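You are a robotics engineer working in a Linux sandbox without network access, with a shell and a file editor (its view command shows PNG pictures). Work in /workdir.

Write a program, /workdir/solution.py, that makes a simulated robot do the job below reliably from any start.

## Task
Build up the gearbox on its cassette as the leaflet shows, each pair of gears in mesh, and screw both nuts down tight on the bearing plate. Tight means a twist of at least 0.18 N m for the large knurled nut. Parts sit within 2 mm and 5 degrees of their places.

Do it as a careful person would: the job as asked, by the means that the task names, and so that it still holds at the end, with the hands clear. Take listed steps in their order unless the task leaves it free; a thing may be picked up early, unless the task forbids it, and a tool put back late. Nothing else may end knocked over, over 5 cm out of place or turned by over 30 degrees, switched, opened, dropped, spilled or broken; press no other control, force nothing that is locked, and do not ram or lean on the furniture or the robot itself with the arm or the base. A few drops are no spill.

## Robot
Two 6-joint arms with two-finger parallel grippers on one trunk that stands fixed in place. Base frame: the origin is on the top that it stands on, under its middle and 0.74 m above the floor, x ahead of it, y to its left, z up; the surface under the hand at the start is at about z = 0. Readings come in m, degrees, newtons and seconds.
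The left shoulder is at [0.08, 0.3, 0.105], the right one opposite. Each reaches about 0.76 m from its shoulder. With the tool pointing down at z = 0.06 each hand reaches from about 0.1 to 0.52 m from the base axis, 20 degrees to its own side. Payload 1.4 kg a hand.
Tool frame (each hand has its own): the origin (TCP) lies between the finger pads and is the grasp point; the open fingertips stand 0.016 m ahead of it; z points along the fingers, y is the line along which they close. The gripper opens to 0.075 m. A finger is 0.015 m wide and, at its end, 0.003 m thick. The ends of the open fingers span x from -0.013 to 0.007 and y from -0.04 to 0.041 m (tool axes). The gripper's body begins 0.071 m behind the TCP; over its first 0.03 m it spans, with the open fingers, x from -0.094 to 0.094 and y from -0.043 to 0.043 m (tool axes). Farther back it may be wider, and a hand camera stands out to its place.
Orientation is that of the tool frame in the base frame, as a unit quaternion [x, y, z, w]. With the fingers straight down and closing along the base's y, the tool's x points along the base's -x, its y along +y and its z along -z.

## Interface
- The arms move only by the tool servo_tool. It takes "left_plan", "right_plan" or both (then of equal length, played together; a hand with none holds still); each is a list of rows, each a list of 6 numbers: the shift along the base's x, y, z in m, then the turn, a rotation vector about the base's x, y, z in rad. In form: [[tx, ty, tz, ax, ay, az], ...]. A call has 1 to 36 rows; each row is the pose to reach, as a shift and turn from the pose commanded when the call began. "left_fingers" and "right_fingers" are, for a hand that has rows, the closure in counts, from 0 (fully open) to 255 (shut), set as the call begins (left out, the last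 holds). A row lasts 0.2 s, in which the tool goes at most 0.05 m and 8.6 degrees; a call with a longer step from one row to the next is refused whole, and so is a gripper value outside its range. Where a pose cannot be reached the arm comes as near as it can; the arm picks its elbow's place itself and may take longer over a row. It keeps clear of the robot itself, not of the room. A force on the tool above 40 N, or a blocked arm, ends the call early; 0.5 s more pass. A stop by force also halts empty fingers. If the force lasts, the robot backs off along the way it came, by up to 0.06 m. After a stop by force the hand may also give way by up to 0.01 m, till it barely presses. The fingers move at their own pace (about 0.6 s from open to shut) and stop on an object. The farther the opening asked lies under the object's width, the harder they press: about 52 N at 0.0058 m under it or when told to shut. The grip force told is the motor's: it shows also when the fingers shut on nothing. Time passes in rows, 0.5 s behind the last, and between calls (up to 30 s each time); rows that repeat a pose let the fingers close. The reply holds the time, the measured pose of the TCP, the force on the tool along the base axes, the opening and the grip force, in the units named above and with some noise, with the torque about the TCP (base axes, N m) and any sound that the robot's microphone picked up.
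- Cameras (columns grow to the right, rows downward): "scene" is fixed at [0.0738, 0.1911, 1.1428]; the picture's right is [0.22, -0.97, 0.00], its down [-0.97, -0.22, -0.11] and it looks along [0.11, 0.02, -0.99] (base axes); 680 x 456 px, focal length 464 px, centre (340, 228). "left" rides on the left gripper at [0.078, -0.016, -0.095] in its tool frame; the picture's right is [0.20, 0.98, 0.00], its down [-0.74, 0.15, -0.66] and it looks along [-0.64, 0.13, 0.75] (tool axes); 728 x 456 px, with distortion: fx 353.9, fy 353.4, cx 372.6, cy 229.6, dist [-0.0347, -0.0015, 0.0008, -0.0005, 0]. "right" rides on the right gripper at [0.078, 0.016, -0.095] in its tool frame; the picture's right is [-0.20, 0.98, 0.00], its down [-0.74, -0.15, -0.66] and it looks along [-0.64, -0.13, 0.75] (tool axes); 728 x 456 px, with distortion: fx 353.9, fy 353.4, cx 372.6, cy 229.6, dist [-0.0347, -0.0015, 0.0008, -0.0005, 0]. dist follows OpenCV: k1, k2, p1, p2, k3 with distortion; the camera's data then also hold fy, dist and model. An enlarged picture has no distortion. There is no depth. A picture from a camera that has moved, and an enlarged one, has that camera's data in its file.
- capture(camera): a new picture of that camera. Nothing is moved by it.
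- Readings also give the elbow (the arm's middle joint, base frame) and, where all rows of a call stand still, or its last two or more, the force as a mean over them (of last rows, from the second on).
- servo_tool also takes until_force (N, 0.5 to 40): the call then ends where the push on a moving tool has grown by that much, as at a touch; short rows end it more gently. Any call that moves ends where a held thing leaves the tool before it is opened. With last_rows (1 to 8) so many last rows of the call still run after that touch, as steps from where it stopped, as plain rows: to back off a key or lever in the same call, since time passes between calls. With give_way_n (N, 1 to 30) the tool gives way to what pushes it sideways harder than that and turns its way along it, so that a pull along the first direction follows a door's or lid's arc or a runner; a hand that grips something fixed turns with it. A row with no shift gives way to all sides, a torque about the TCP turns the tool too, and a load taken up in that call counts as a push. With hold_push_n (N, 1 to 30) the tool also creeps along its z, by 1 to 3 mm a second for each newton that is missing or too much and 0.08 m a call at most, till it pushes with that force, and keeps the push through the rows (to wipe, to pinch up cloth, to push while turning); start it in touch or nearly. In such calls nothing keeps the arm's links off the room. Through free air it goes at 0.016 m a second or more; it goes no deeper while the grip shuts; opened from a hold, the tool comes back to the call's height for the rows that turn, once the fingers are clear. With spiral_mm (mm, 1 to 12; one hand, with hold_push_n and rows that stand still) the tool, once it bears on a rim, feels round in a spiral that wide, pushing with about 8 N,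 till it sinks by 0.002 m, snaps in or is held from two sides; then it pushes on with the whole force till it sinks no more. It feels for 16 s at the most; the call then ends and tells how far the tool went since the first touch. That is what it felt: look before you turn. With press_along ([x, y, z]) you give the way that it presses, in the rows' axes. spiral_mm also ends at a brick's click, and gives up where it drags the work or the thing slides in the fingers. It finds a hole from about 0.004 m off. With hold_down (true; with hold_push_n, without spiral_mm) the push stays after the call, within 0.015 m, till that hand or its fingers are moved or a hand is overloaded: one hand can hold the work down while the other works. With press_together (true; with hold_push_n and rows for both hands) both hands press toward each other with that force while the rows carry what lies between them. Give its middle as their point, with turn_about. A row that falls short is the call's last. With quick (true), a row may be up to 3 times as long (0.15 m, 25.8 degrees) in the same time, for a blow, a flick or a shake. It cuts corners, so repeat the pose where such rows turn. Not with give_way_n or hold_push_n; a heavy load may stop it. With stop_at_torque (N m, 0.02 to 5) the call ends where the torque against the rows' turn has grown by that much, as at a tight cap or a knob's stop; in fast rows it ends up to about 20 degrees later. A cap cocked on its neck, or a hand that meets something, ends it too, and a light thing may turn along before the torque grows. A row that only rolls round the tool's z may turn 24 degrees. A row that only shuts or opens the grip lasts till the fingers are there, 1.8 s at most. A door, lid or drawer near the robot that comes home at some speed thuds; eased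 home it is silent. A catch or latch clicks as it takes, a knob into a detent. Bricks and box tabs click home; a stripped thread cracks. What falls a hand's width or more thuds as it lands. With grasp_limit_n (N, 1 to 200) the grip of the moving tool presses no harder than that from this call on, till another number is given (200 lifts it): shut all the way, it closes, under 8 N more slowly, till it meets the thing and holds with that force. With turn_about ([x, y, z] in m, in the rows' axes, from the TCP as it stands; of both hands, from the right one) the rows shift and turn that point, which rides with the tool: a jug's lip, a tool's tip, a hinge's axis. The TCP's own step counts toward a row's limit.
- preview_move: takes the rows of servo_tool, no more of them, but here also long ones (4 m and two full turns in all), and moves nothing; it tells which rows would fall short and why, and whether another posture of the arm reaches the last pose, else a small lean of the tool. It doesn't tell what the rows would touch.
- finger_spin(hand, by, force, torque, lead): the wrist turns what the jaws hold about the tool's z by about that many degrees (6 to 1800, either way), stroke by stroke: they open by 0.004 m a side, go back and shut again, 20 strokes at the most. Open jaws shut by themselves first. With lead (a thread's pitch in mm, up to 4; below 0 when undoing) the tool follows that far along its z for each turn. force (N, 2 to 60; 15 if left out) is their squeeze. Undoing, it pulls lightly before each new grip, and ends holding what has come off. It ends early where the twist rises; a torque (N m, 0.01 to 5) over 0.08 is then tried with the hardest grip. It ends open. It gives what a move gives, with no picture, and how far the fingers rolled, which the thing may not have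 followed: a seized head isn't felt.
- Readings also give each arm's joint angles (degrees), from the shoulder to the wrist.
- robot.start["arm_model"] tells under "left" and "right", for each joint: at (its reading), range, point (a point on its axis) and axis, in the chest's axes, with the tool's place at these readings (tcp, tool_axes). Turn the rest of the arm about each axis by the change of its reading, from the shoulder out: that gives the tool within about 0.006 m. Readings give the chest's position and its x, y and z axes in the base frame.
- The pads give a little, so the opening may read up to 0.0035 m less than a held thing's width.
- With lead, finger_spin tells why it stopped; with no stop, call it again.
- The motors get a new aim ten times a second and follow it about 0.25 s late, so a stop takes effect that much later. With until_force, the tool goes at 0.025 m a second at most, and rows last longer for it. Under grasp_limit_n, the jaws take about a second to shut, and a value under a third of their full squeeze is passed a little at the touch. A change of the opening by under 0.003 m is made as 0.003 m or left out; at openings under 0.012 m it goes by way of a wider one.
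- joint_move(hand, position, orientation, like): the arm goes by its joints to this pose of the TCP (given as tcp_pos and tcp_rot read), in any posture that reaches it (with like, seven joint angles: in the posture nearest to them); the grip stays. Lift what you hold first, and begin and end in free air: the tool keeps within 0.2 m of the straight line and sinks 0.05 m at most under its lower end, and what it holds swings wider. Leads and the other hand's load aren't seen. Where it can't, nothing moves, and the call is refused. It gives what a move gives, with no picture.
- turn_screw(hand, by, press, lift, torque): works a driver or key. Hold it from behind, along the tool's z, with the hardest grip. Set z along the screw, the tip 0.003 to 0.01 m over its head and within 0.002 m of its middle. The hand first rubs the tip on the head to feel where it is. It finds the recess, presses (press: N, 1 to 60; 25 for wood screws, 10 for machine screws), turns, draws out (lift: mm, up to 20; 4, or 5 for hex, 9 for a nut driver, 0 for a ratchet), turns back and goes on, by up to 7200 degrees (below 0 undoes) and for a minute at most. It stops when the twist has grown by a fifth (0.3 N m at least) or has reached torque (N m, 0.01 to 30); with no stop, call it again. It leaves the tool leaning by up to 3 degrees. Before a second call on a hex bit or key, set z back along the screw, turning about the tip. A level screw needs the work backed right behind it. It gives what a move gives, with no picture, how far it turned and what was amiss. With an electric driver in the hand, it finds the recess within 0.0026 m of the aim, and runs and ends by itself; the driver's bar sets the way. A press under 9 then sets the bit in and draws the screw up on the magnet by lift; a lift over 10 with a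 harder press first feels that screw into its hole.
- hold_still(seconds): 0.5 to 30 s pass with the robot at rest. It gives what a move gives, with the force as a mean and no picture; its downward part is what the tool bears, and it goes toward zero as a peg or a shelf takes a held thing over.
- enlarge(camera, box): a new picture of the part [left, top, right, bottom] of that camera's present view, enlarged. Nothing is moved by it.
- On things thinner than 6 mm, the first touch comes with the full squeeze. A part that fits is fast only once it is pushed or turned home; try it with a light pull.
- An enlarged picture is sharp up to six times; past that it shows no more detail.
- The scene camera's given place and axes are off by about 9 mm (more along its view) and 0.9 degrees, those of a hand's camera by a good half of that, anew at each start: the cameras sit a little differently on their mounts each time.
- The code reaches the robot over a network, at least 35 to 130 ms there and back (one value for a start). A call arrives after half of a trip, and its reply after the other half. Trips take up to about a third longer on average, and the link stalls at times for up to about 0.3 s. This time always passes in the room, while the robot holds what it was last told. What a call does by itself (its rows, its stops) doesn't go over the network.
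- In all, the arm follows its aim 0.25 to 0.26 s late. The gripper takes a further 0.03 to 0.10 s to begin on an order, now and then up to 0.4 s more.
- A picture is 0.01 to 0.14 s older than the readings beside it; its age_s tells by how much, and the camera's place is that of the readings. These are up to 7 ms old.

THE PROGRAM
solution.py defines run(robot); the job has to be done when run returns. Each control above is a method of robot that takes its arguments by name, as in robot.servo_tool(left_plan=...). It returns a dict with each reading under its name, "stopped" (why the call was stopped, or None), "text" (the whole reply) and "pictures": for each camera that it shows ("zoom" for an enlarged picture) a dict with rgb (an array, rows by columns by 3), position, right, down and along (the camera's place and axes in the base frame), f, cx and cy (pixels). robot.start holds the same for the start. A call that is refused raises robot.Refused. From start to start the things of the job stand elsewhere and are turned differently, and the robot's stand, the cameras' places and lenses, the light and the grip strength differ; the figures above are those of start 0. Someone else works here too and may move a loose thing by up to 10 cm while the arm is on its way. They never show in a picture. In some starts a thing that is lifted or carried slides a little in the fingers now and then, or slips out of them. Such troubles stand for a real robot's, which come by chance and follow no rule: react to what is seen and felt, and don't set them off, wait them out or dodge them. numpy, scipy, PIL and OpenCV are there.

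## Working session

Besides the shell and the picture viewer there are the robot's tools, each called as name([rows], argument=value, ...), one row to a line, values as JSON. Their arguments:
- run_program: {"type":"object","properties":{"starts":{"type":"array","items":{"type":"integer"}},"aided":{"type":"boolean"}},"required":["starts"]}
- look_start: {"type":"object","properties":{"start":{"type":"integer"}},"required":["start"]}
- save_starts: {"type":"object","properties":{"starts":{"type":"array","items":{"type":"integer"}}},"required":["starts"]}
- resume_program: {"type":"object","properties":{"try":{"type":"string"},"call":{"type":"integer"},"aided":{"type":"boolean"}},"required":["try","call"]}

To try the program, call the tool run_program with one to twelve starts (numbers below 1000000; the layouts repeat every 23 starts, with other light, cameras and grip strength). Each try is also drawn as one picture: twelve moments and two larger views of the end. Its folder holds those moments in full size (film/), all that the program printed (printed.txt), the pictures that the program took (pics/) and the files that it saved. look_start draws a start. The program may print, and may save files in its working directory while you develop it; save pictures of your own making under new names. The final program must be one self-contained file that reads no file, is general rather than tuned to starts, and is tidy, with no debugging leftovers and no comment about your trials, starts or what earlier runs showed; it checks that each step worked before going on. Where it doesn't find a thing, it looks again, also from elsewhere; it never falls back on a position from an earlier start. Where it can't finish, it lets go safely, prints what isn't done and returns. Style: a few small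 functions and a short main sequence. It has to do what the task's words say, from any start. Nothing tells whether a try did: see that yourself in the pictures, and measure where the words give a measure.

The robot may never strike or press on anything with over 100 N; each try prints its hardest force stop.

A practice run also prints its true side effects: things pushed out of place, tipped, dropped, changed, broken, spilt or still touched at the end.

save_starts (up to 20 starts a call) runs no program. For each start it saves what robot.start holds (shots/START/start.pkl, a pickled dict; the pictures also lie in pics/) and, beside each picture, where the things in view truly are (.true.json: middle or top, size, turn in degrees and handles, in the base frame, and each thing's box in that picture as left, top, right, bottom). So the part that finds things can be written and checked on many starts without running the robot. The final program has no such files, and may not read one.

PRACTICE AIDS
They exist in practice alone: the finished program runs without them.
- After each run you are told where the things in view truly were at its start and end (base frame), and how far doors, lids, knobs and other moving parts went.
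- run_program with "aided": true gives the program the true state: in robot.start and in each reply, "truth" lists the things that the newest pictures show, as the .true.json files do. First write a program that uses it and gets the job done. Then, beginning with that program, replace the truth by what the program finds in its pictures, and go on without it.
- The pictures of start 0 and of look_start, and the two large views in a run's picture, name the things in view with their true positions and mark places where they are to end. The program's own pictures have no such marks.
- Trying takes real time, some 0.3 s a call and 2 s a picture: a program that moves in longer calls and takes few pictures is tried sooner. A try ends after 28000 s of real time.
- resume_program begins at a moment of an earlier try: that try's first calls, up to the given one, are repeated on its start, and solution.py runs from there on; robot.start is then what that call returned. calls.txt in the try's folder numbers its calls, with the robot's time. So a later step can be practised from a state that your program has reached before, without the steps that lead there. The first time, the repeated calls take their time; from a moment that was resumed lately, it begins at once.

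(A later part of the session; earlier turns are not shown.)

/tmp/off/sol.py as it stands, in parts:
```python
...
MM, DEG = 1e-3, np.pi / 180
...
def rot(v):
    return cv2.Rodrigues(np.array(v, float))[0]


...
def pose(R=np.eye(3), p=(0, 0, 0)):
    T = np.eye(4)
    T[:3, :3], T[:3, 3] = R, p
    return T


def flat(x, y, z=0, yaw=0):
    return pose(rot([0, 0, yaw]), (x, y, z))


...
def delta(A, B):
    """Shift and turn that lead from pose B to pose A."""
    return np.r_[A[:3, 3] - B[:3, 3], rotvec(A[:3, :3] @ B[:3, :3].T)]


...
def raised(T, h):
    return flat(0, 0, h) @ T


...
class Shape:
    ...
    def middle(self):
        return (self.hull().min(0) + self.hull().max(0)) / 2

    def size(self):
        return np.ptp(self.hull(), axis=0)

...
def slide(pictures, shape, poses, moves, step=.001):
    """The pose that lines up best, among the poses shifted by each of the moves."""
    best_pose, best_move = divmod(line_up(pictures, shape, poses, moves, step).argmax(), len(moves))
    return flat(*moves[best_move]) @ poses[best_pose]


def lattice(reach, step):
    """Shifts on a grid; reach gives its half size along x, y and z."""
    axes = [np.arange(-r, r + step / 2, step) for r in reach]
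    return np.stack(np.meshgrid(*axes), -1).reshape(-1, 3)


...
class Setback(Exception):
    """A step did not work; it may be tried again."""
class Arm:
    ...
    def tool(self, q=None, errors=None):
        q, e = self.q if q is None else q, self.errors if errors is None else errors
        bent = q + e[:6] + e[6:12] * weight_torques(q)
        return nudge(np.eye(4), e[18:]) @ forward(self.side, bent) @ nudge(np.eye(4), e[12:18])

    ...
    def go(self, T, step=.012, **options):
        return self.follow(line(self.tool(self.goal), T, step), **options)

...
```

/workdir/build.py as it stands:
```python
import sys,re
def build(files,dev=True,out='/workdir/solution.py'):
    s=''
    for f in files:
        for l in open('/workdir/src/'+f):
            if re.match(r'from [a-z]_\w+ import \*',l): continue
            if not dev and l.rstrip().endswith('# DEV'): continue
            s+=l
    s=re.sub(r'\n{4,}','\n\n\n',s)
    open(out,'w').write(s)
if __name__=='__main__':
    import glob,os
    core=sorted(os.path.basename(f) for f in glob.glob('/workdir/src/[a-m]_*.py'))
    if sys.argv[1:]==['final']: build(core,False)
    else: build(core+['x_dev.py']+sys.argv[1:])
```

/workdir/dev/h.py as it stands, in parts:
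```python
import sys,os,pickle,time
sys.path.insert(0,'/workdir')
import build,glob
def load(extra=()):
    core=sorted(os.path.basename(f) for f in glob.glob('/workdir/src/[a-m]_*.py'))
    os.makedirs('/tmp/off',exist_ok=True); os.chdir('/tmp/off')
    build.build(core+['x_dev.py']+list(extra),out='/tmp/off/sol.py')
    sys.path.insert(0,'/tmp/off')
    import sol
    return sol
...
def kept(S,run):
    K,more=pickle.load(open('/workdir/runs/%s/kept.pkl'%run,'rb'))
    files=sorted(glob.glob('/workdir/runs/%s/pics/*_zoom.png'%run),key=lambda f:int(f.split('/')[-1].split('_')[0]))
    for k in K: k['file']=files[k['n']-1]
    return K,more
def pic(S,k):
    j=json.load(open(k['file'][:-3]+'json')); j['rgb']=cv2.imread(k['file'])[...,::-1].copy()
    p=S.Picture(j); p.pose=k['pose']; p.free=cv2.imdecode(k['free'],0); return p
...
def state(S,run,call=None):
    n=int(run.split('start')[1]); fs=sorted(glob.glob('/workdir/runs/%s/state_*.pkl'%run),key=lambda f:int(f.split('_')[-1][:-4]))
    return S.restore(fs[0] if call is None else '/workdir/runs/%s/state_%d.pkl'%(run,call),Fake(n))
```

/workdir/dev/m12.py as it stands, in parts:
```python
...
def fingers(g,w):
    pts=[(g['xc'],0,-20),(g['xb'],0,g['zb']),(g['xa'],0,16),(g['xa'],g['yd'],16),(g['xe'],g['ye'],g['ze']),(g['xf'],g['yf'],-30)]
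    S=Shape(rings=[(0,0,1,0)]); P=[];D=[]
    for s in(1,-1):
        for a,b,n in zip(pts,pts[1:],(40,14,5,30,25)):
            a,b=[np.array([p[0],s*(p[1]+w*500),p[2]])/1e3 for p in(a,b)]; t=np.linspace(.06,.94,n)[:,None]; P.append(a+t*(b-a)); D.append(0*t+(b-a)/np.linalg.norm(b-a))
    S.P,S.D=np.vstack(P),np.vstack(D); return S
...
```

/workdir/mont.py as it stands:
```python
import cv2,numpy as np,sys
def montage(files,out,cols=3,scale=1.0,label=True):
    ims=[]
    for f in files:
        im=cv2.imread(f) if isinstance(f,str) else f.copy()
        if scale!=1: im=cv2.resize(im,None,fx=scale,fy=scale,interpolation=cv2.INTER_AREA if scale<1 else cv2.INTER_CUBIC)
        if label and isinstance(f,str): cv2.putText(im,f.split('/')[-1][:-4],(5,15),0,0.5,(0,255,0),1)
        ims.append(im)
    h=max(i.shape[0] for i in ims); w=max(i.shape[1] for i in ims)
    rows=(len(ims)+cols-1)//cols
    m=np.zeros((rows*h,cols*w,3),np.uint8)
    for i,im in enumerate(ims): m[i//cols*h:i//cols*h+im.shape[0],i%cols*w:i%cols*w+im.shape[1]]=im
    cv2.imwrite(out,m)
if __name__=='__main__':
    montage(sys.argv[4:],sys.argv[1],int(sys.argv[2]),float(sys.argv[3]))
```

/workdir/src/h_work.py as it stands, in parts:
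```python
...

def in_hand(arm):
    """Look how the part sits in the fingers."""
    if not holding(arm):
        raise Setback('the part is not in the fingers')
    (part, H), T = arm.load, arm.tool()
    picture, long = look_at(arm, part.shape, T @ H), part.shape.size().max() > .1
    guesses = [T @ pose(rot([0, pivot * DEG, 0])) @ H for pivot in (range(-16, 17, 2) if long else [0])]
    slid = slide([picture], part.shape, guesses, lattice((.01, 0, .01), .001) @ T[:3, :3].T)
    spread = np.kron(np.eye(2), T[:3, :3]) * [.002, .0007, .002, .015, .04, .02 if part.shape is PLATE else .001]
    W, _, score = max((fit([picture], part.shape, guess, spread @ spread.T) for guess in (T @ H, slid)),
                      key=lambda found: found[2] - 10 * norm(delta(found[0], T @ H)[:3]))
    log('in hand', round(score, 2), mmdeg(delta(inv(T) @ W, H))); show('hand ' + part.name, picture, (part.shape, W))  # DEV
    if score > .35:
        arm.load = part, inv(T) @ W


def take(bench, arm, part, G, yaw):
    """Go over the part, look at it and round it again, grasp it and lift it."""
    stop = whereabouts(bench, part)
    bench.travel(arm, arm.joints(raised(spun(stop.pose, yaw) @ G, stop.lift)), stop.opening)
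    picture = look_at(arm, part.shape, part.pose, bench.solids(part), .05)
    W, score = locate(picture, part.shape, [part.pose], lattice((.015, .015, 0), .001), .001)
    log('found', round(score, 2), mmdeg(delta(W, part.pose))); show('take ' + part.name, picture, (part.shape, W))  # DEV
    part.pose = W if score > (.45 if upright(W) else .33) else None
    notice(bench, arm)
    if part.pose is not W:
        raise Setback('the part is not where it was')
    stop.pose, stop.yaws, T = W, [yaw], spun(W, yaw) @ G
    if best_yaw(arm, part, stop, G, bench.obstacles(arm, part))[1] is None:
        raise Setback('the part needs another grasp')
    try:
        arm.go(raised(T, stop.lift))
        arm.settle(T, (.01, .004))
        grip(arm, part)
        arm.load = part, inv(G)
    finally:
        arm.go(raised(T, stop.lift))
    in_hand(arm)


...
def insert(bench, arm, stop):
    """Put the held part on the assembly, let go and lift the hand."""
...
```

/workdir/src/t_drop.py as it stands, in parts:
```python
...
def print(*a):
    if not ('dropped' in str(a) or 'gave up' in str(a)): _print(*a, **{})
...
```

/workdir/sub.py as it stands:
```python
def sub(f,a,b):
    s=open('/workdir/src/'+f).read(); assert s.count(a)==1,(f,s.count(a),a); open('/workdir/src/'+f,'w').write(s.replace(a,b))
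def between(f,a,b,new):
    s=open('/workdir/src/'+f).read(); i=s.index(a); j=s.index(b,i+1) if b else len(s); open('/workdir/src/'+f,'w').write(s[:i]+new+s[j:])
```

```bash
cd /workdir && cat > /tmp/e1.py <<'E'
import sys; sys.path.insert(0,'/workdir')
from sub import *
sub('h_work.py','''    """Look how the part sits in the fingers."""
''','''    """Look how the part sits in the fingers, even if it has slid; tells whether it could be made out."""
''')
sub('h_work.py','''    guesses = [T @ pose(rot([0, pivot * DEG, 0])) @ H for pivot in (range(-16, 17, 2) if long else [0])]
    slid = slide([picture], part.shape, guesses, lattice((.01, 0, .01), .001) @ T[:3, :3].T)
''','''    pivots = [pose(rot([0, angle * DEG, 0])) for angle in (range(-16, 17, 2) if long else [0])]
    moves = lattice((.01, 0, .01), .001) @ T[:3, :3].T
    slid = [slide([picture], part.shape, [T @ pivot @ H @ flat(0, 0, -drop) for pivot in pivots], moves)
            for drop in ((0, .014, .028) if part.shape.slender else [0])]
''')
sub('h_work.py','''for guess in (T @ H, slid)),
                      key=lambda found: found[2] - 10 * norm(delta(found[0], T @ H)[:3]))
''','''for guess in (T @ H, *slid)),
                      key=lambda found: found[2] - min(.1, 10 * norm(delta(found[0], T @ H)[:3])))
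''')
sub('h_work.py','''        arm.load = part, inv(T) @ W

''','''        arm.load = part, inv(T) @ W
    return score > .35

''')
sub('h_work.py','''        arm.go(raised(T, stop.lift))
    in_hand(arm)
''','''        arm.go(raised(T, stop.lift))
    if not in_hand(arm) or norm(delta(arm.load[1], inv(G))[:3]) > .016:
        raise Setback('the part has slid in the fingers')
''')
sub('h_work.py','''        in_hand(arm)
        if norm(delta(arm.load[1], H) * [1, 1, 1, .05, .05, .05]) < .005:
''','''        if (in_hand(arm) or not stop.placed) and norm(delta(arm.load[1], H) * [1, 1, 1, .05, .05, .05]) < .005:
''')
E
python3 /tmp/e1.py
cd dev && cat > k7.py <<'E'
from h import *
import types
S=load()
for run in sys.argv[1:]:
    K,more=kept(S,run); b=state(S,run); 
    for k in K:
        if k['at'] is None: continue
        for part in [p for p in b.parts if 'shaft' in p.name]:
            if abs(k['size']-part.shape.size().max()-.03)<1e-6 and .008<k['width']<.018 and (part.width>.016)==(k['width']>.015):
                p=pic(S,k); 
                fs=sorted(int(f.split('_')[-1][:-4]) for f in glob.glob('/workdir/runs/%s/state_*.pkl'%run))
                arm=[a for a in state(S,run,fs[-1]).arms if a.name==k['arm']][0]
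                T=arm.tool(k['q']); W=S.flat(*(k['at']-part.shape.middle()))
                fake=types.SimpleNamespace(width=k['width'],load=(part,S.inv(T)@W),tool=lambda:T,look=lambda *a:p)
                S.log=lambda *a: print(run,k['n'],part.name,'w%.1f'%(k['width']*1e3),*a); S.show=lambda *a:None
                t=time.time(); S.in_hand(fake)
print(time.time()-t)
E
python3 k7.py 049_start177 049_start154 049_start156 049_start158 049_start159 049_start181 049_start200 041_start86 041_start87 041_start88 041_start89 041_start90
```

```text
049_start177 101 input shaft w10.5 in hand 0.61 [ 6.37  1.8  25.53 -0.71 -0.88  0.01]
049_start177 102 input shaft w10.5 in hand 0.85 [17.21 -0.06 24.99  0.44  6.14  0.02]
049_start177 578 input shaft w14.3 in hand 0.37 [-21.92   0.39  15.74   0.27 -10.14  -0.02]
049_start154 100 input shaft w14.0 in hand 0.76 [ 1.4   0.54 -1.73 -0.42  0.5   0.  ]
049_start154 101 input shaft w14.0 in hand 0.8 [ 0.35  0.02 -0.4   0.01  0.15 -0.  ]
049_start154 108 output shaft w16.3 in hand 0.65 [ 0.39 -0.47  1.27  0.33  1.43 -0.  ]
049_start154 109 output shaft w16.3 in hand 0.65 [ 0.06 -0.04  0.16 -0.02  0.26  0.  ]
049_start156 84 input shaft w14.1 in hand 0.76 [-0.18  0.6  -0.55 -0.38  0.4   0.  ]
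049_start156 85 input shaft w14.1 in hand 0.82 [ 0.81  0.14 -0.29 -0.11  0.78 -0.  ]
049_start156 92 output shaft w16.1 in hand 0.67 [ 1.05 -0.49 -0.84  0.31  1.13 -0.  ]
049_start156 93 output shaft w16.1 in hand 0.72 [ 1.44  0.46  0.91 -0.37  0.47  0.  ]
049_start158 85 input shaft w14.2 in hand 0.79 [-0.35  0.85  0.6  -0.6   0.19  0.  ]
049_start158 86 input shaft w14.2 in hand 0.79 [ 0.83  0.09  0.14 -0.06  1.05  0.  ]
049_start158 92 output shaft w16.1 in hand 0.62 [-0.03 -0.33  0.83  0.13  0.38 -0.  ]
049_start158 93 output shaft w16.1 in hand 0.57 [ 0.84 -0.08 -0.21  0.13  0.82 -0.  ]
049_start159 98 input shaft w14.0 in hand 0.78 [ 0.31  0.01 -1.13 -0.17  0.47  0.  ]
049_start159 99 input shaft w14.0 in hand 0.78 [ 0.9   0.02 -0.37  0.05  0.9  -0.  ]
049_start159 106 output shaft w16.2 in hand 0.69 [ 0.97 -0.32 -0.8   0.07  1.89  0.  ]
049_start159 107 output shaft w16.2 in hand 0.73 [ 0.41  0.39 -0.53 -0.31  0.24  0.  ]
049_start181 84 input shaft w13.9 in hand 0.76 [-0.24  0.23 -0.03 -0.17  0.18  0.  ]
049_start181 85 input shaft w13.9 in hand 0.73 [ 0.57  0.   -0.25 -0.01  0.55  0.  ]
049_start181 91 output shaft w16.1 in hand 0.62 [ 0.34 -0.39  0.45  0.25  0.77 -0.  ]
049_start181 92 output shaft w16.1 in hand 0.56 [ 0.82 -0.01 -0.3   0.02  0.87  0.  ]
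049_start200 101 input shaft w13.8 in hand 0.75 [ 6.52  1.1  13.41 -0.39 -1.07  0.01]
049_start200 102 input shaft w13.8 in hand 0.84 [ 0.74  0.14  1.51 -0.29  1.47  0.  ]
049_start200 111 output shaft w16.1 in hand 0.65 [ 0.04 -0.64 -0.01  0.49  1.23 -0.  ]
049_start200 112 output shaft w16.1 in hand 0.7 [-0.05 -0.02  0.1   0.01  0.05 -0.  ]
041_start86 78 input shaft w14.1 in hand 0.8 [ 1.12 -0.24 -0.62 -0.    1.31  0.  ]
041_start86 79 input shaft w14.1 in hand 0.77 [ 0.58  0.14 -0.51 -0.21  0.38  0.  ]
041_start86 86 output shaft w15.9 in hand 0.67 [ 0.58 -0.57 -1.29  0.4   0.83 -0.  ]
041_start86 87 output shaft w15.9 in hand 0.61 [ 1.19 -0.22 -0.51  0.18  1.18 -0.  ]
041_start87 82 input shaft w14.2 in hand 0.75 [-0.93  0.65 -0.58 -0.42  0.43  0.  ]
041_start87 83 input shaft w14.2 in hand 0.82 [ 1.04 -0.08 -0.29  0.08  1.05 -0.  ]
041_start87 90 output shaft w16.1 in hand 0.71 [ 0.66 -0.32 -0.13  0.14  0.95 -0.  ]
041_start87 91 output shaft w15.9 in hand 0.77 [ 0.61 -0.32 -0.39  0.39  0.55 -0.  ]
041_start88 103 input shaft w13.9 in hand 0.74 [ 1.13  0.    0.02  0.08  0.45 -0.  ]
041_start88 104 input shaft w13.9 in hand 0.71 [ 0.95 -0.17  0.05  0.2   1.06 -0.  ]
041_start88 111 output shaft w15.8 in hand 0.62 [ 1.07  0.14 -0.84  0.08  0.58 -0.  ]
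041_start88 112 output shaft w15.8 in hand 0.58 [ 0.49 -0.23 -0.08  0.18  0.43 -0.  ]
041_start89 79 input shaft w14.0 in hand 0.81 [ 1.03  0.4   0.25 -0.2   0.57  0.  ]
041_start89 80 input shaft w14.0 in hand 0.81 [ 0.51  0.03  0.03 -0.03  0.62  0.  ]
041_start89 87 output shaft w16.1 in hand 0.65 [ 0.5   0.01  0.94  0.02  0.61 -0.  ]
041_start89 88 output shaft w16.1 in hand 0.65 [ 0.89 -0.05 -0.21  0.14  0.95 -0.  ]
041_start90 76 input shaft w14.1 in hand 0.82 [ 0.26  0.12 -1.2   0.02  0.08 -0.  ]
041_start90 77 input shaft w14.1 in hand 0.79 [ 0.53  0.01 -0.17  0.02  0.5  -0.  ]
041_start90 84 output shaft w16.3 in hand 0.72 [ 0.82 -0.36 -0.14  0.19  1.04 -0.  ]
041_start90 85 output shaft w16.3 in hand 0.74 [ 0.73 -0.09 -0.4   0.14  0.69 -0.  ]
0.435563325881958
```

```bash
cd /workdir && grep -A28 "===== input shaft" runs/049_start200/log.txt | cut -c1-170; for f in runs/049_start*/log.txt runs/041*/log.txt; do echo $f $(grep "^in hand" $f | tr -d '[]' | awk '{d=sqrt($4*$4+$5*$5+$6*$6); if (d>3.2) printf "%.0f ", d}') "| left:" $(grep -c "SETBACK.*\(left the\|not in the fing\)" $f); done
```

```text
===== input shaft call 199 t 342.7 cpu 80
choose input shaft right cost 0.4 lean 10 placed
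route 32 51
  t351.1 r [   2.99 -169.07  137.68] err [ 0.79 -0.19  2.48  0.43 -0.29  0.27] F [ 0.4 -0.4  1.5] w33.5 g 0.1 {'right_fingers': 142} 
found 0.82 [-2.18  1.04 -0.22  0.04  0.11 -0.  ]
  options [('OUTPUT_SHAFT', 0, 0.03), ('NUT', 0, 0.02)] 100
  t352.5 r [   1.52 -167.88  136.95] err [ 2.09 -1.49 -0.16 -0.04 -0.5   0.02] F [0.1 0.3 0.4] w33.5 g 0.0  
  t354.5 r [   0.85 -167.12  104.78] err [ 0.55  1.14  1.44 -0.05 -0.28 -0.09] F [-0.7  0.8  1.7] w33.5 g 0.1  
   miss [-0.66  0.53  1.27  0.17  0.16 -0.12]
  t355.7 r [   1.53 -167.55   97.53] err [-0.58  0.48  2.11  0.04  0.13 -0.09] F [-0.4  0.4  1.2] w33.5 g 0.0  
   miss [ 0.02  0.1   0.02 -0.09 -0.01  0.  ]
  t356.7 r [   1.51 -168.07   92.95] err [-0.27  0.31  1.6  -0.1   0.03  0.1 ] F [-0.1  0.2  1.4] w33.5 g 0.1  
   miss [ 0.   -0.42 -0.56 -0.22 -0.09  0.12]
  t358.3 r [   1.52 -167.98   92.93] err [-0.76  0.11  0.67  0.03  0.05  0.02] F [0.1 0.9 0.8] w14.0 g 56.2 {'right_fingers': 255} 
  t359.7 r [   2.75 -169.61  131.71] err [ 0.07 -2.04 -4.35 -0.08  0.12 -0.26] F [ 1.2 -2.4 -4.8] w13.8 g 55.9  
in hand 0.77 [ 6.16  0.91 13.74 -0.21 -1.36  0.  ]
route 27 47
  t370.7 r [ 258.47 -265.44  155.73] err [ 0.09  2.08 -6.19 -0.07  1.43  0.71] F [-0.1 -0.1 -3.3] w13.8 g 56.2  
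in hand 0.84 [-0.15  0.21  1.65 -0.37  0.51  0.  ]
assembly 0.84 [-0.27 -0.21 -0.41 -0.1   0.03 -0.19]
  t372.6 r [ 257.27 -264.98  145.82] err [ 0.19  0.98 -1.01  0.36  1.27  0.54] F [ 1.3 -0.2 -1.1] w13.8 g 56.1  
   miss [ 0.04  0.96 -0.54  0.24  0.8   0.41]
  t373.6 r [ 256.14 -266.1   141.98] err [-0.95  0.64 -1.25  0.07  1.07  0.27] F [1.3 0.8 0.2] w13.8 g 56.2  
   miss [-1.1  -0.16 -0.37 -0.24 -0.04 -0.19]
  t374.6 r [ 257.21 -266.39  137.94] err [-0.75  0.24 -1.53 -0.28  0.76 -0.13] F [ 2.   0.7 -0.5] w13.8 g 55.9  
   miss [-0.02 -0.44 -0.42 -0.22 -0.26 -0.3 ]
  t375.8 r [ 256.57 -266.08  128.17] err [-1.48  0.53 -1.35 -0.08  1.01  0.01] F [0.6 0.1 0.5] w13.8 g 56.1  
  t377.6 r [ 255.11 -265.79  118.31] err [-3.07  0.8   5.15  0.18  0.46  0.04] F [1.  0.2 6.9] w13.8 g 55.7  
  t378.4 r [ 255.01 -265.8   118.51] err [-0.1  0.   0.2  0.   0.   0. ] F [ 0.3 -0.8  1.3] w13.8 g 56.1 relax 
runs/049_start154/log.txt | left: 0
runs/049_start156/log.txt | left: 0
runs/049_start158/log.txt | left: 0
runs/049_start159/log.txt 6 | left: 2
runs/049_start177/log.txt 5 | left: 1
runs/049_start181/log.txt | left: 1
runs/049_start200/log.txt 15 4 | left: 0
runs/049_start223/log.txt | left: 0
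runs/049_start246/log.txt 4 | left: 0
runs/049_start269/log.txt | left: 0
runs/041_start108/log.txt 3 | left: 0
runs/041_start73/log.txt 4 3 | left: 0
runs/041_start85/log.txt | left: 0
runs/041_start86/log.txt 5 | left: 0
runs/041_start87/log.txt 4 | left: 0
runs/041_start88/log.txt 4 | left: 0
runs/041_start89/log.txt | left: 0
runs/041_start90/log.txt | left: 0
runs/041_start91/log.txt | left: 0
runs/041_start92/log.txt 4 6 | left: 0
runs/041_start93/log.txt 4 | left: 0
runs/041_start96/log.txt 4 5 | left: 0
```

```bash
cd /workdir && cat > /tmp/e1.py <<'E'
import sys; sys.path.insert(0,'/workdir')
from sub import *
sub('h_work.py','''    if score > .35:
        arm.load = part, inv(T) @ W
    return score > .35
''','''    if score > .42:
        arm.load = part, inv(T) @ W
    return score > .42
''')
E
python3 /tmp/e1.py && (cd dev && python3 k2.py 0 | tail -5) && python3 build.py && echo "049_start177 193 2" > resume.txt
```

```text
plate 48 478 9.0
nut: the wrist feels a twist of 0.40 N m
nut 94 697 5.5
nut: the wrist feels a twist of 0.40 N m
nut 94 920 6.2
```

resume_program(try="049_start177", call=193)

```text
start 177: the program ran to its end; ended at 452 s after 124 calls; force stops 0; side effects: none; picture: runs/050_start177/film.png
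truly, at the start (base frame, m): ball bearing middle [0.138, -0.472, 0.005], turned -8.0 degrees; ball bearing middle [0.4, 0.086, 0.005], turned -53.0 degrees; input shaft middle [0.009, -0.169, 0.054], turned 59.0 degrees; output shaft middle [0.383, -0.19, 0.059], turned -80.0 degrees; white banded output gear middle [0.161, -0.318, 0.01], turned 99.0 degrees; yellow banded output gear middle [0.195, -0.635, 0.01], turned 162.0 degrees; yellow banded input gear middle [0.335, -0.044, 0.01], turned 175.0 degrees; red banded input gear middle [0.249, -0.121, 0.01], turned 116.0 degrees; blue banded output gear middle [0.298, -0.681, 0.01], turned -47.0 degrees; blue banded input gear middle [0.164, -0.176, 0.01], turned 94.0 degrees; bearing plate middle [0.332, -0.514, 0.006], turned 33.0 degrees; large knurled nut middle [0.379, -0.373, 0.008], turned 54.0 degrees; large knurled nut middle [0.024, -0.418, 0.008], turned -45.0 degrees; ignition module middle [0.327, 0.198, 0.031], turned -90.0 degrees; ignition holder middle [0.327, 0.198, 0.007], turned -90.0 degrees; shaft block middle [0.378, -0.164, 0.012], turned -80.0 degrees
truly, at the end (base frame, m): ball bearing middle [0.262, -0.315, 0.023], turned 117.0 degrees; ball bearing middle [0.262, -0.269, 0.023], turned -10.0 degrees; input shaft middle [0.262, -0.269, 0.063], turned -84.0 degrees; output shaft middle [0.262, -0.315, 0.063], turned -106.0 degrees; white banded output gear middle [0.161, -0.318, 0.01], turned 99.0 degrees; yellow banded output gear middle [0.195, -0.635, 0.01], turned 162.0 degrees; red banded output gear middle [0.203, -0.475, 0.01], turned -92.0 degrees; red banded input gear middle [0.249, -0.121, 0.01], turned 116.0 degrees; blue banded output gear middle [0.298, -0.681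, 0.01], turned -47.0 degrees; blue banded input gear middle [0.164, -0.176, 0.01], turned 94.0 degrees; bearing plate middle [0.332, -0.514, 0.006], turned 33.0 degrees; large knurled nut middle [0.379, -0.373, 0.008], turned 54.0 degrees; large knurled nut middle [0.024, -0.418, 0.008], turned -45.0 degrees; shaft block middle [0.377, -0.164, 0.012], turned -82.0 degrees; gearbox leaflet middle [0.561, -0.229, 0.133], turned -94.0 degrees
input shaft: the part has slid in the fingers; trying again
input shaft: the part is not in the fingers; trying again
```

```bash
cd /workdir && cut -c1-190 runs/050_start177/log.txt | head -90; python3 mont.py view/n1.png 3 0.55 $(ls runs/050_start177/v0* | head -9)
```

```text
===== input shaft call 193 t 312.5 cpu 1
choose input shaft right cost 0.4 lean 10 placed
route 39 58
  t321.6 r [   2.25 -167.78  139.12] err [ 0.56  0.41  3.52  0.34 -0.08  0.08] F [0.6 0.3 0.7] w33.3 g 0.1 {'right_fingers': 142} 
found 0.87 [-1.47 -0.54 -0.3   0.    0.04  0.  ]
  options [('INPUT_SHAFT', 0, 0.15), ('OUTPUT_SHAFT', 0, 0.13), ('NUT', 0, 0.11), ('yellowIN', 0, 0.09)] 3
  options [('OUTPUT_SHAFT', 0, 0.06), ('NUT', 0, 0.04), ('INPUT_SHAFT', 0, 0.03)] 4
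  t323.3 r [   1.15 -167.9   137.21] err [ 0.84  0.87  1.9   0.24 -0.13  0.33] F [ 0.8 -0.2  0.3] w33.3 g 0.0  
  t325.3 r [   1.82 -168.38  105.85] err [ 0.01  0.07  2.11 -0.21 -0.07  0.02] F [0.2 0.5 1.6] w33.3 g 0.0  
   miss [ 0.16  0.15  2.03  0.24 -0.09 -0.09]
  t326.3 r [   2.11 -168.58   98.69] err [ 0.64  0.06  3.57  0.13  0.05 -0.14] F [-0.7  0.1  1.5] w33.3 g 0.1  
   miss [ 0.45 -0.05  0.88 -0.06  0.12 -0.07]
  t327.3 r [   1.64 -168.06   93.56] err [ 0.45  0.6   3.24  0.2   0.13 -0.32] F [-1.1  0.7  2.3] w33.3 g 0.0  
   miss [-0.03  0.47 -0.26  0.03  0.09 -0.19]
  t328.9 r [   1.55 -167.96   93.15] err [ 0.23  0.65  1.91  0.26  0.15 -0.21] F [-0.8  0.2  1.9] w13.9 g 55.4 {'right_fingers': 255} 
  t330.3 r [   2.45 -169.38  129.72] err [ 0.86 -1.45 -5.44 -0.47 -0.09 -0.09] F [-0.3 -0.9 -2.5] w10.7 g 56.4  
in hand 0.85 [ 6.25  1.47 24.65 -0.65 -0.54  0.  ]
SETBACK the part has slid in the fingers
  t331.8 r [   2.33 -169.37  130.42] err [ 0.7  -1.48 -4.74 -0.49 -0.07 -0.19] F [ 0.  -1.1 -2.7] w10.7 g 56.1  
route 0 11
  t336.1 r [  -0.99 -167.59  160.33] err [-0.33 -0.67 -2.61 -0.59  0.02  0.17] F [ 1.  -0.4 -3.8] w10.7 g 56.0  
in hand 0.88 [-0.01  0.19  0.11 -0.2   0.04  0.  ]
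  t338.6 r [  -1.19 -167.75  130.15] err [-0.68 -0.47  0.76 -0.86 -0.11  0.28] F [0.  0.5 0.1] w10.7 g 56.1  
   miss [-0.39 -0.45  0.85 -0.41 -0.11  0.16]
  t339.6 r [  -0.92 -167.33  125.65] err [-1.06 -0.59  0.96 -0.87  0.04  0.32] F [-1.3  0.3 -1. ] w10.7 g 55.4  
   miss [-0.12 -0.04  0.36 -0.1   0.14 -0.09]
  t340.6 r [  -0.14 -167.99  121.15] err [-0.35 -1.29  0.71 -0.97  0.03  0.02] F [-0.9  1.2 -0.2] w10.7 g 56.1  
   miss [ 0.66 -0.7  -0.15 -0.11  0.02 -0.32]
  t341.6 r [  -1.35 -166.69  121.44] err [-0.61 -1.65  0.83 -0.44  0.02 -0.06] F [1.  0.6 0.2] w10.7 g 56.0  
   miss [-0.55  0.6   0.14  0.38 -0.1   0.11]
  t342.6 r [  -0.75 -167.43  119.87] err [ 0.69 -0.83  5.52 -0.11  0.04 -0.15] F [-0.5  0.6  6.4] w10.7 g 55.7  
  t343.4 r [  -0.75 -167.52  119.97] err [ 0.  -0.1  0.1  0.   0.   0. ] F [ 0.4  1.2 -0.1] w10.7 g 55.7 relax 
  t344.8 r [  -0.75 -167.52  119.97] err [-0.  -0.1  0.1  0.   0.  -0. ] F [-1.5 -0.2  0.2] w20.7 g 0.0 {'right_fingers': 183} 
  t346.1 r [  -0.22 -167.63  160.4 ] err [ 0.94 -0.42 -2.41  0.17  0.04 -0.18] F [ 0.2 -0.5 -2.5] w20.7 g 0.1  
choose input shaft right cost 0.8 lean 20 placed
route 0 35
  t354.9 r [  -0.57 -172.03  139.4 ] err [ 0.25 -0.95  1.96 -0.41  0.05  0.88] F [ 0.3 -0.3 -0.1] w33.7 g 0.1 {'right_fingers': 142} 
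found 0.84 [-0.18  2.06  0.31  0.09  0.17 -0.  ]
  options [('OUTPUT_SHAFT', 0, 0.09)] 9
  options [('OUTPUT_SHAFT', 0, 0.05), ('NUT', 0, 0.05)] 10
  options [('INPUT_SHAFT', 0, 0.42), ('OUTPUT_SHAFT', 0, 0.31), ('NUT', 0, 0.15)] 11
  t356.6 r [  -2.02 -170.66  138.13] err [ 0.51 -2.53 -0.04 -0.43 -0.32  0.33] F [ 0.3 -0.6  0.1] w33.7 g 0.2  
  t358.6 r [  -3.59 -170.59  106.18] err [-0.82 -0.54  2.07 -0.34 -0.1   0.16] F [0.1 0.9 0.9] w33.7 g 0.1  
   miss [-2.09 -0.88  1.94 -0.07  0.39  0.16]
  t359.5 r [  -2.01 -170.9    98.05] err [-2.07 -1.93  1.44 -0.47  0.53  0.15] F [-1.4 -1.   1.1] w33.7 g 0.0  
   miss [-0.51 -1.19 -0.19 -0.07  0.43  0.01]
  t360.5 r [  -0.73 -169.05   94.16] err [-1.84 -1.3   1.4  -0.16  0.54  0.14] F [-1.7  0.3  1.2] w33.7 g 0.0  
   miss [ 0.77  0.66 -0.08  0.39 -0.1  -0.07]
  t361.5 r [  -0.38 -168.86   94.07] err [-0.33 -0.14  1.26  0.55  0.55 -0.06] F [-0.8 -0.2 -0.8] w33.7 g 0.0  
   miss [ 1.12  0.85 -0.17  0.3   0.02 -0.13]
  t362.5 r [  -0.52 -169.47   92.77] err [ 0.28 -0.09 -0.24  0.16  0.21 -0.08] F [ 1.   0.3 -0.5] w33.7 g 0.0  
   miss [ 0.98  0.24 -1.47 -0.32 -0.35 -0.05]
  t364.1 r [  -0.71 -169.47   92.87] err [ 0.58  0.03 -1.36 -0.09 -0.05 -0.12] F [ 0.5 -0.3 -0.1] w13.9 g 56.4 {'right_fingers': 255} 
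  t365.6 r [  -0.66 -169.92  133.1 ] err [ 0.92 -0.29 -4.64  0.11 -0.13 -0.14] F [ 1.2 -0.5 -0.8] w0.0 g 43.3  stopped in row 4 (right hand): the held thing left the tool; the commanded pose
  t366.4 r [  -0.29 -169.71  133.01] err [ 0.4   0.2  -0.1   0.    0.03 -0.16] F [-0.6  0.5 -0.9] w0.0 g 42.9 relax 
SETBACK the part is not in the fingers
  t367.4 r [  -0.29 -169.71  133.01] err [ 0.4   0.2  -0.1   0.    0.03 -0.16] F [0.2 0.6 0.2] w0.0 g 43.2  
route 11 49
  t373.9 r [ 194.01 -104.82  222.67] err [0.04 0.16 2.53 0.04 0.14 0.44] F [2.  0.2 1.6] w0.0 g 43.1 {'right_fingers': 255} 
view 0 [ 26.6  -23.46 110.6   75.85 -25.31  86.39]
  options [('INPUT_SHAFT', 0, 0.84), ('NUT', 0, 0.4), ('OUTPUT_SHAFT', 0, 0.35), ('BLOCK', 0, 0.3)] 13
  identified INPUT_SHAFT 0.84 [   1.17 -166.45    1.52] 1.0
  options [('NUT', 0, 0.04), ('OUTPUT_SHAFT', 0, 0.04)] 14
  options [('NUT', 0, 0.05), ('OUTPUT_SHAFT', 0, 0.04)] 15
choose input shaft right cost 0.8 lean 10 placed
route 26 84
  t382.2 r [  13.71 -137.19  272.51] err [-1.16  1.78 -1.92 -0.49  0.53 -0.65] F [ 0.1 -0.3 -1.5] w33.0 g 0.0 {'right_fingers': 142} 
  t386.6 r [   4.6  -167.42  137.82] err [-0.   -1.61  2.   -0.17  0.05 -0.4 ] F [0.2 0.5 0.9] w33.0 g 0.1 {'right_fingers': 142} 
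found 0.86 [-0.22 -0.57 -0.11  0.07 -0.03  0.  ]
  options [('OUTPUT_SHAFT', 0, 0.05), ('NUT', 0, 0.04), ('INPUT_SHAFT', 0, 0.04)] 18
  t388.0 r [   4.32 -167.93  138.05] err [ 0.59 -0.31  0.47 -0.54 -0.1  -0.15] F [0.2 1.5 0. ] w33.0 g 0.0  
  t390.0 r [   2.89 -167.58  105.94] err [-0.85 -0.09  1.91 -0.52 -0.13  0.3 ] F [0.2 1.9 1.2] w33.0 g 0.1  
   miss [-0.58 -0.    1.91 -0.08 -0.16  0.2 ]
  t391.0 r [   3.94 -166.41   98.36] err [ 0.13  1.13  1.98 -0.19 -0.14 -0.02] F [-1.7  0.4  0.9] w33.0 g 0.0  
   miss [ 0.47  1.17  0.33  0.24  0.2  -0.17]
  t392.0 r [   3.22 -167.65   93.95] err [-0.29  0.83  1.98  0.06 -0.1  -0.05] F [0.1 0.3 0.4] w33.0 g 0.1  
   miss [-0.25 -0.08 -0.08  0.25  0.06 -0.05]
  t393.6 r [   3.13 -167.75   93.95] err [-0.5   0.76  1.9   0.44  0.08  0.07] F [ 0.5 -0.8  2.1] w14.1 g 56.2 {'right_fingers': 255} 
  t394.9 r [   4.75 -169.68  131.37] err [ 0.89 -1.72 -4.53 -0.36 -0.13 -0.03] F [ 0.9 -0.6 -3.3] w13.9 g 56.1  
in hand 0.82 [-0.22  0.26 -0.2  -0.07 -0.15  0.  ]
route 27 59
  t407.5 r [ 169.84 -257.77  132.15] err [-1.59 -0.81 -5.81 -0.7   1.27 -0.22] F [-1.   2.4 -3.5] w13.9 g 56.3  
  t410.5 r [ 249.92 -264.98  141.31] err [-4.19  0.76 -3.12  0.11  0.9   0.22] F [-1.  -0.3 -3.6] w13.9 g 56.1  
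in hand 0.82 [ 0.01 -0.08 -0.18  0.04 -0.18 -0.  ]
assembly 0.84 [-0.48  0.12 -0.13 -0.16 -0.04  0.02]
  t412.7 r [ 250.42 -264.43  129.38] err [-1.16  1.25 -1.09  0.18  1.12  0.2 ] F [1.2 0.3 0.4] w13.9 g 56.0  
   miss [-1.24  1.2  -0.67  0.04  0.66  0.07]
  t413.7 r [ 251.67 -265.8   125.86] err [-0.99  1.32 -1.14  0.03  1.06  0.12] F [1.  0.9 0.7] w13.9 g 56.2  
   miss [ 0.01 -0.18 -0.18 -0.12  0.08 -0.17]
  t414.7 r [ 251.24 -265.89  121.96] err [-1.34  0.39 -1.07 -0.06  0.94 -0.29] F [ 2.6  1.4 -1.5] w13.9 g 55.6  
```

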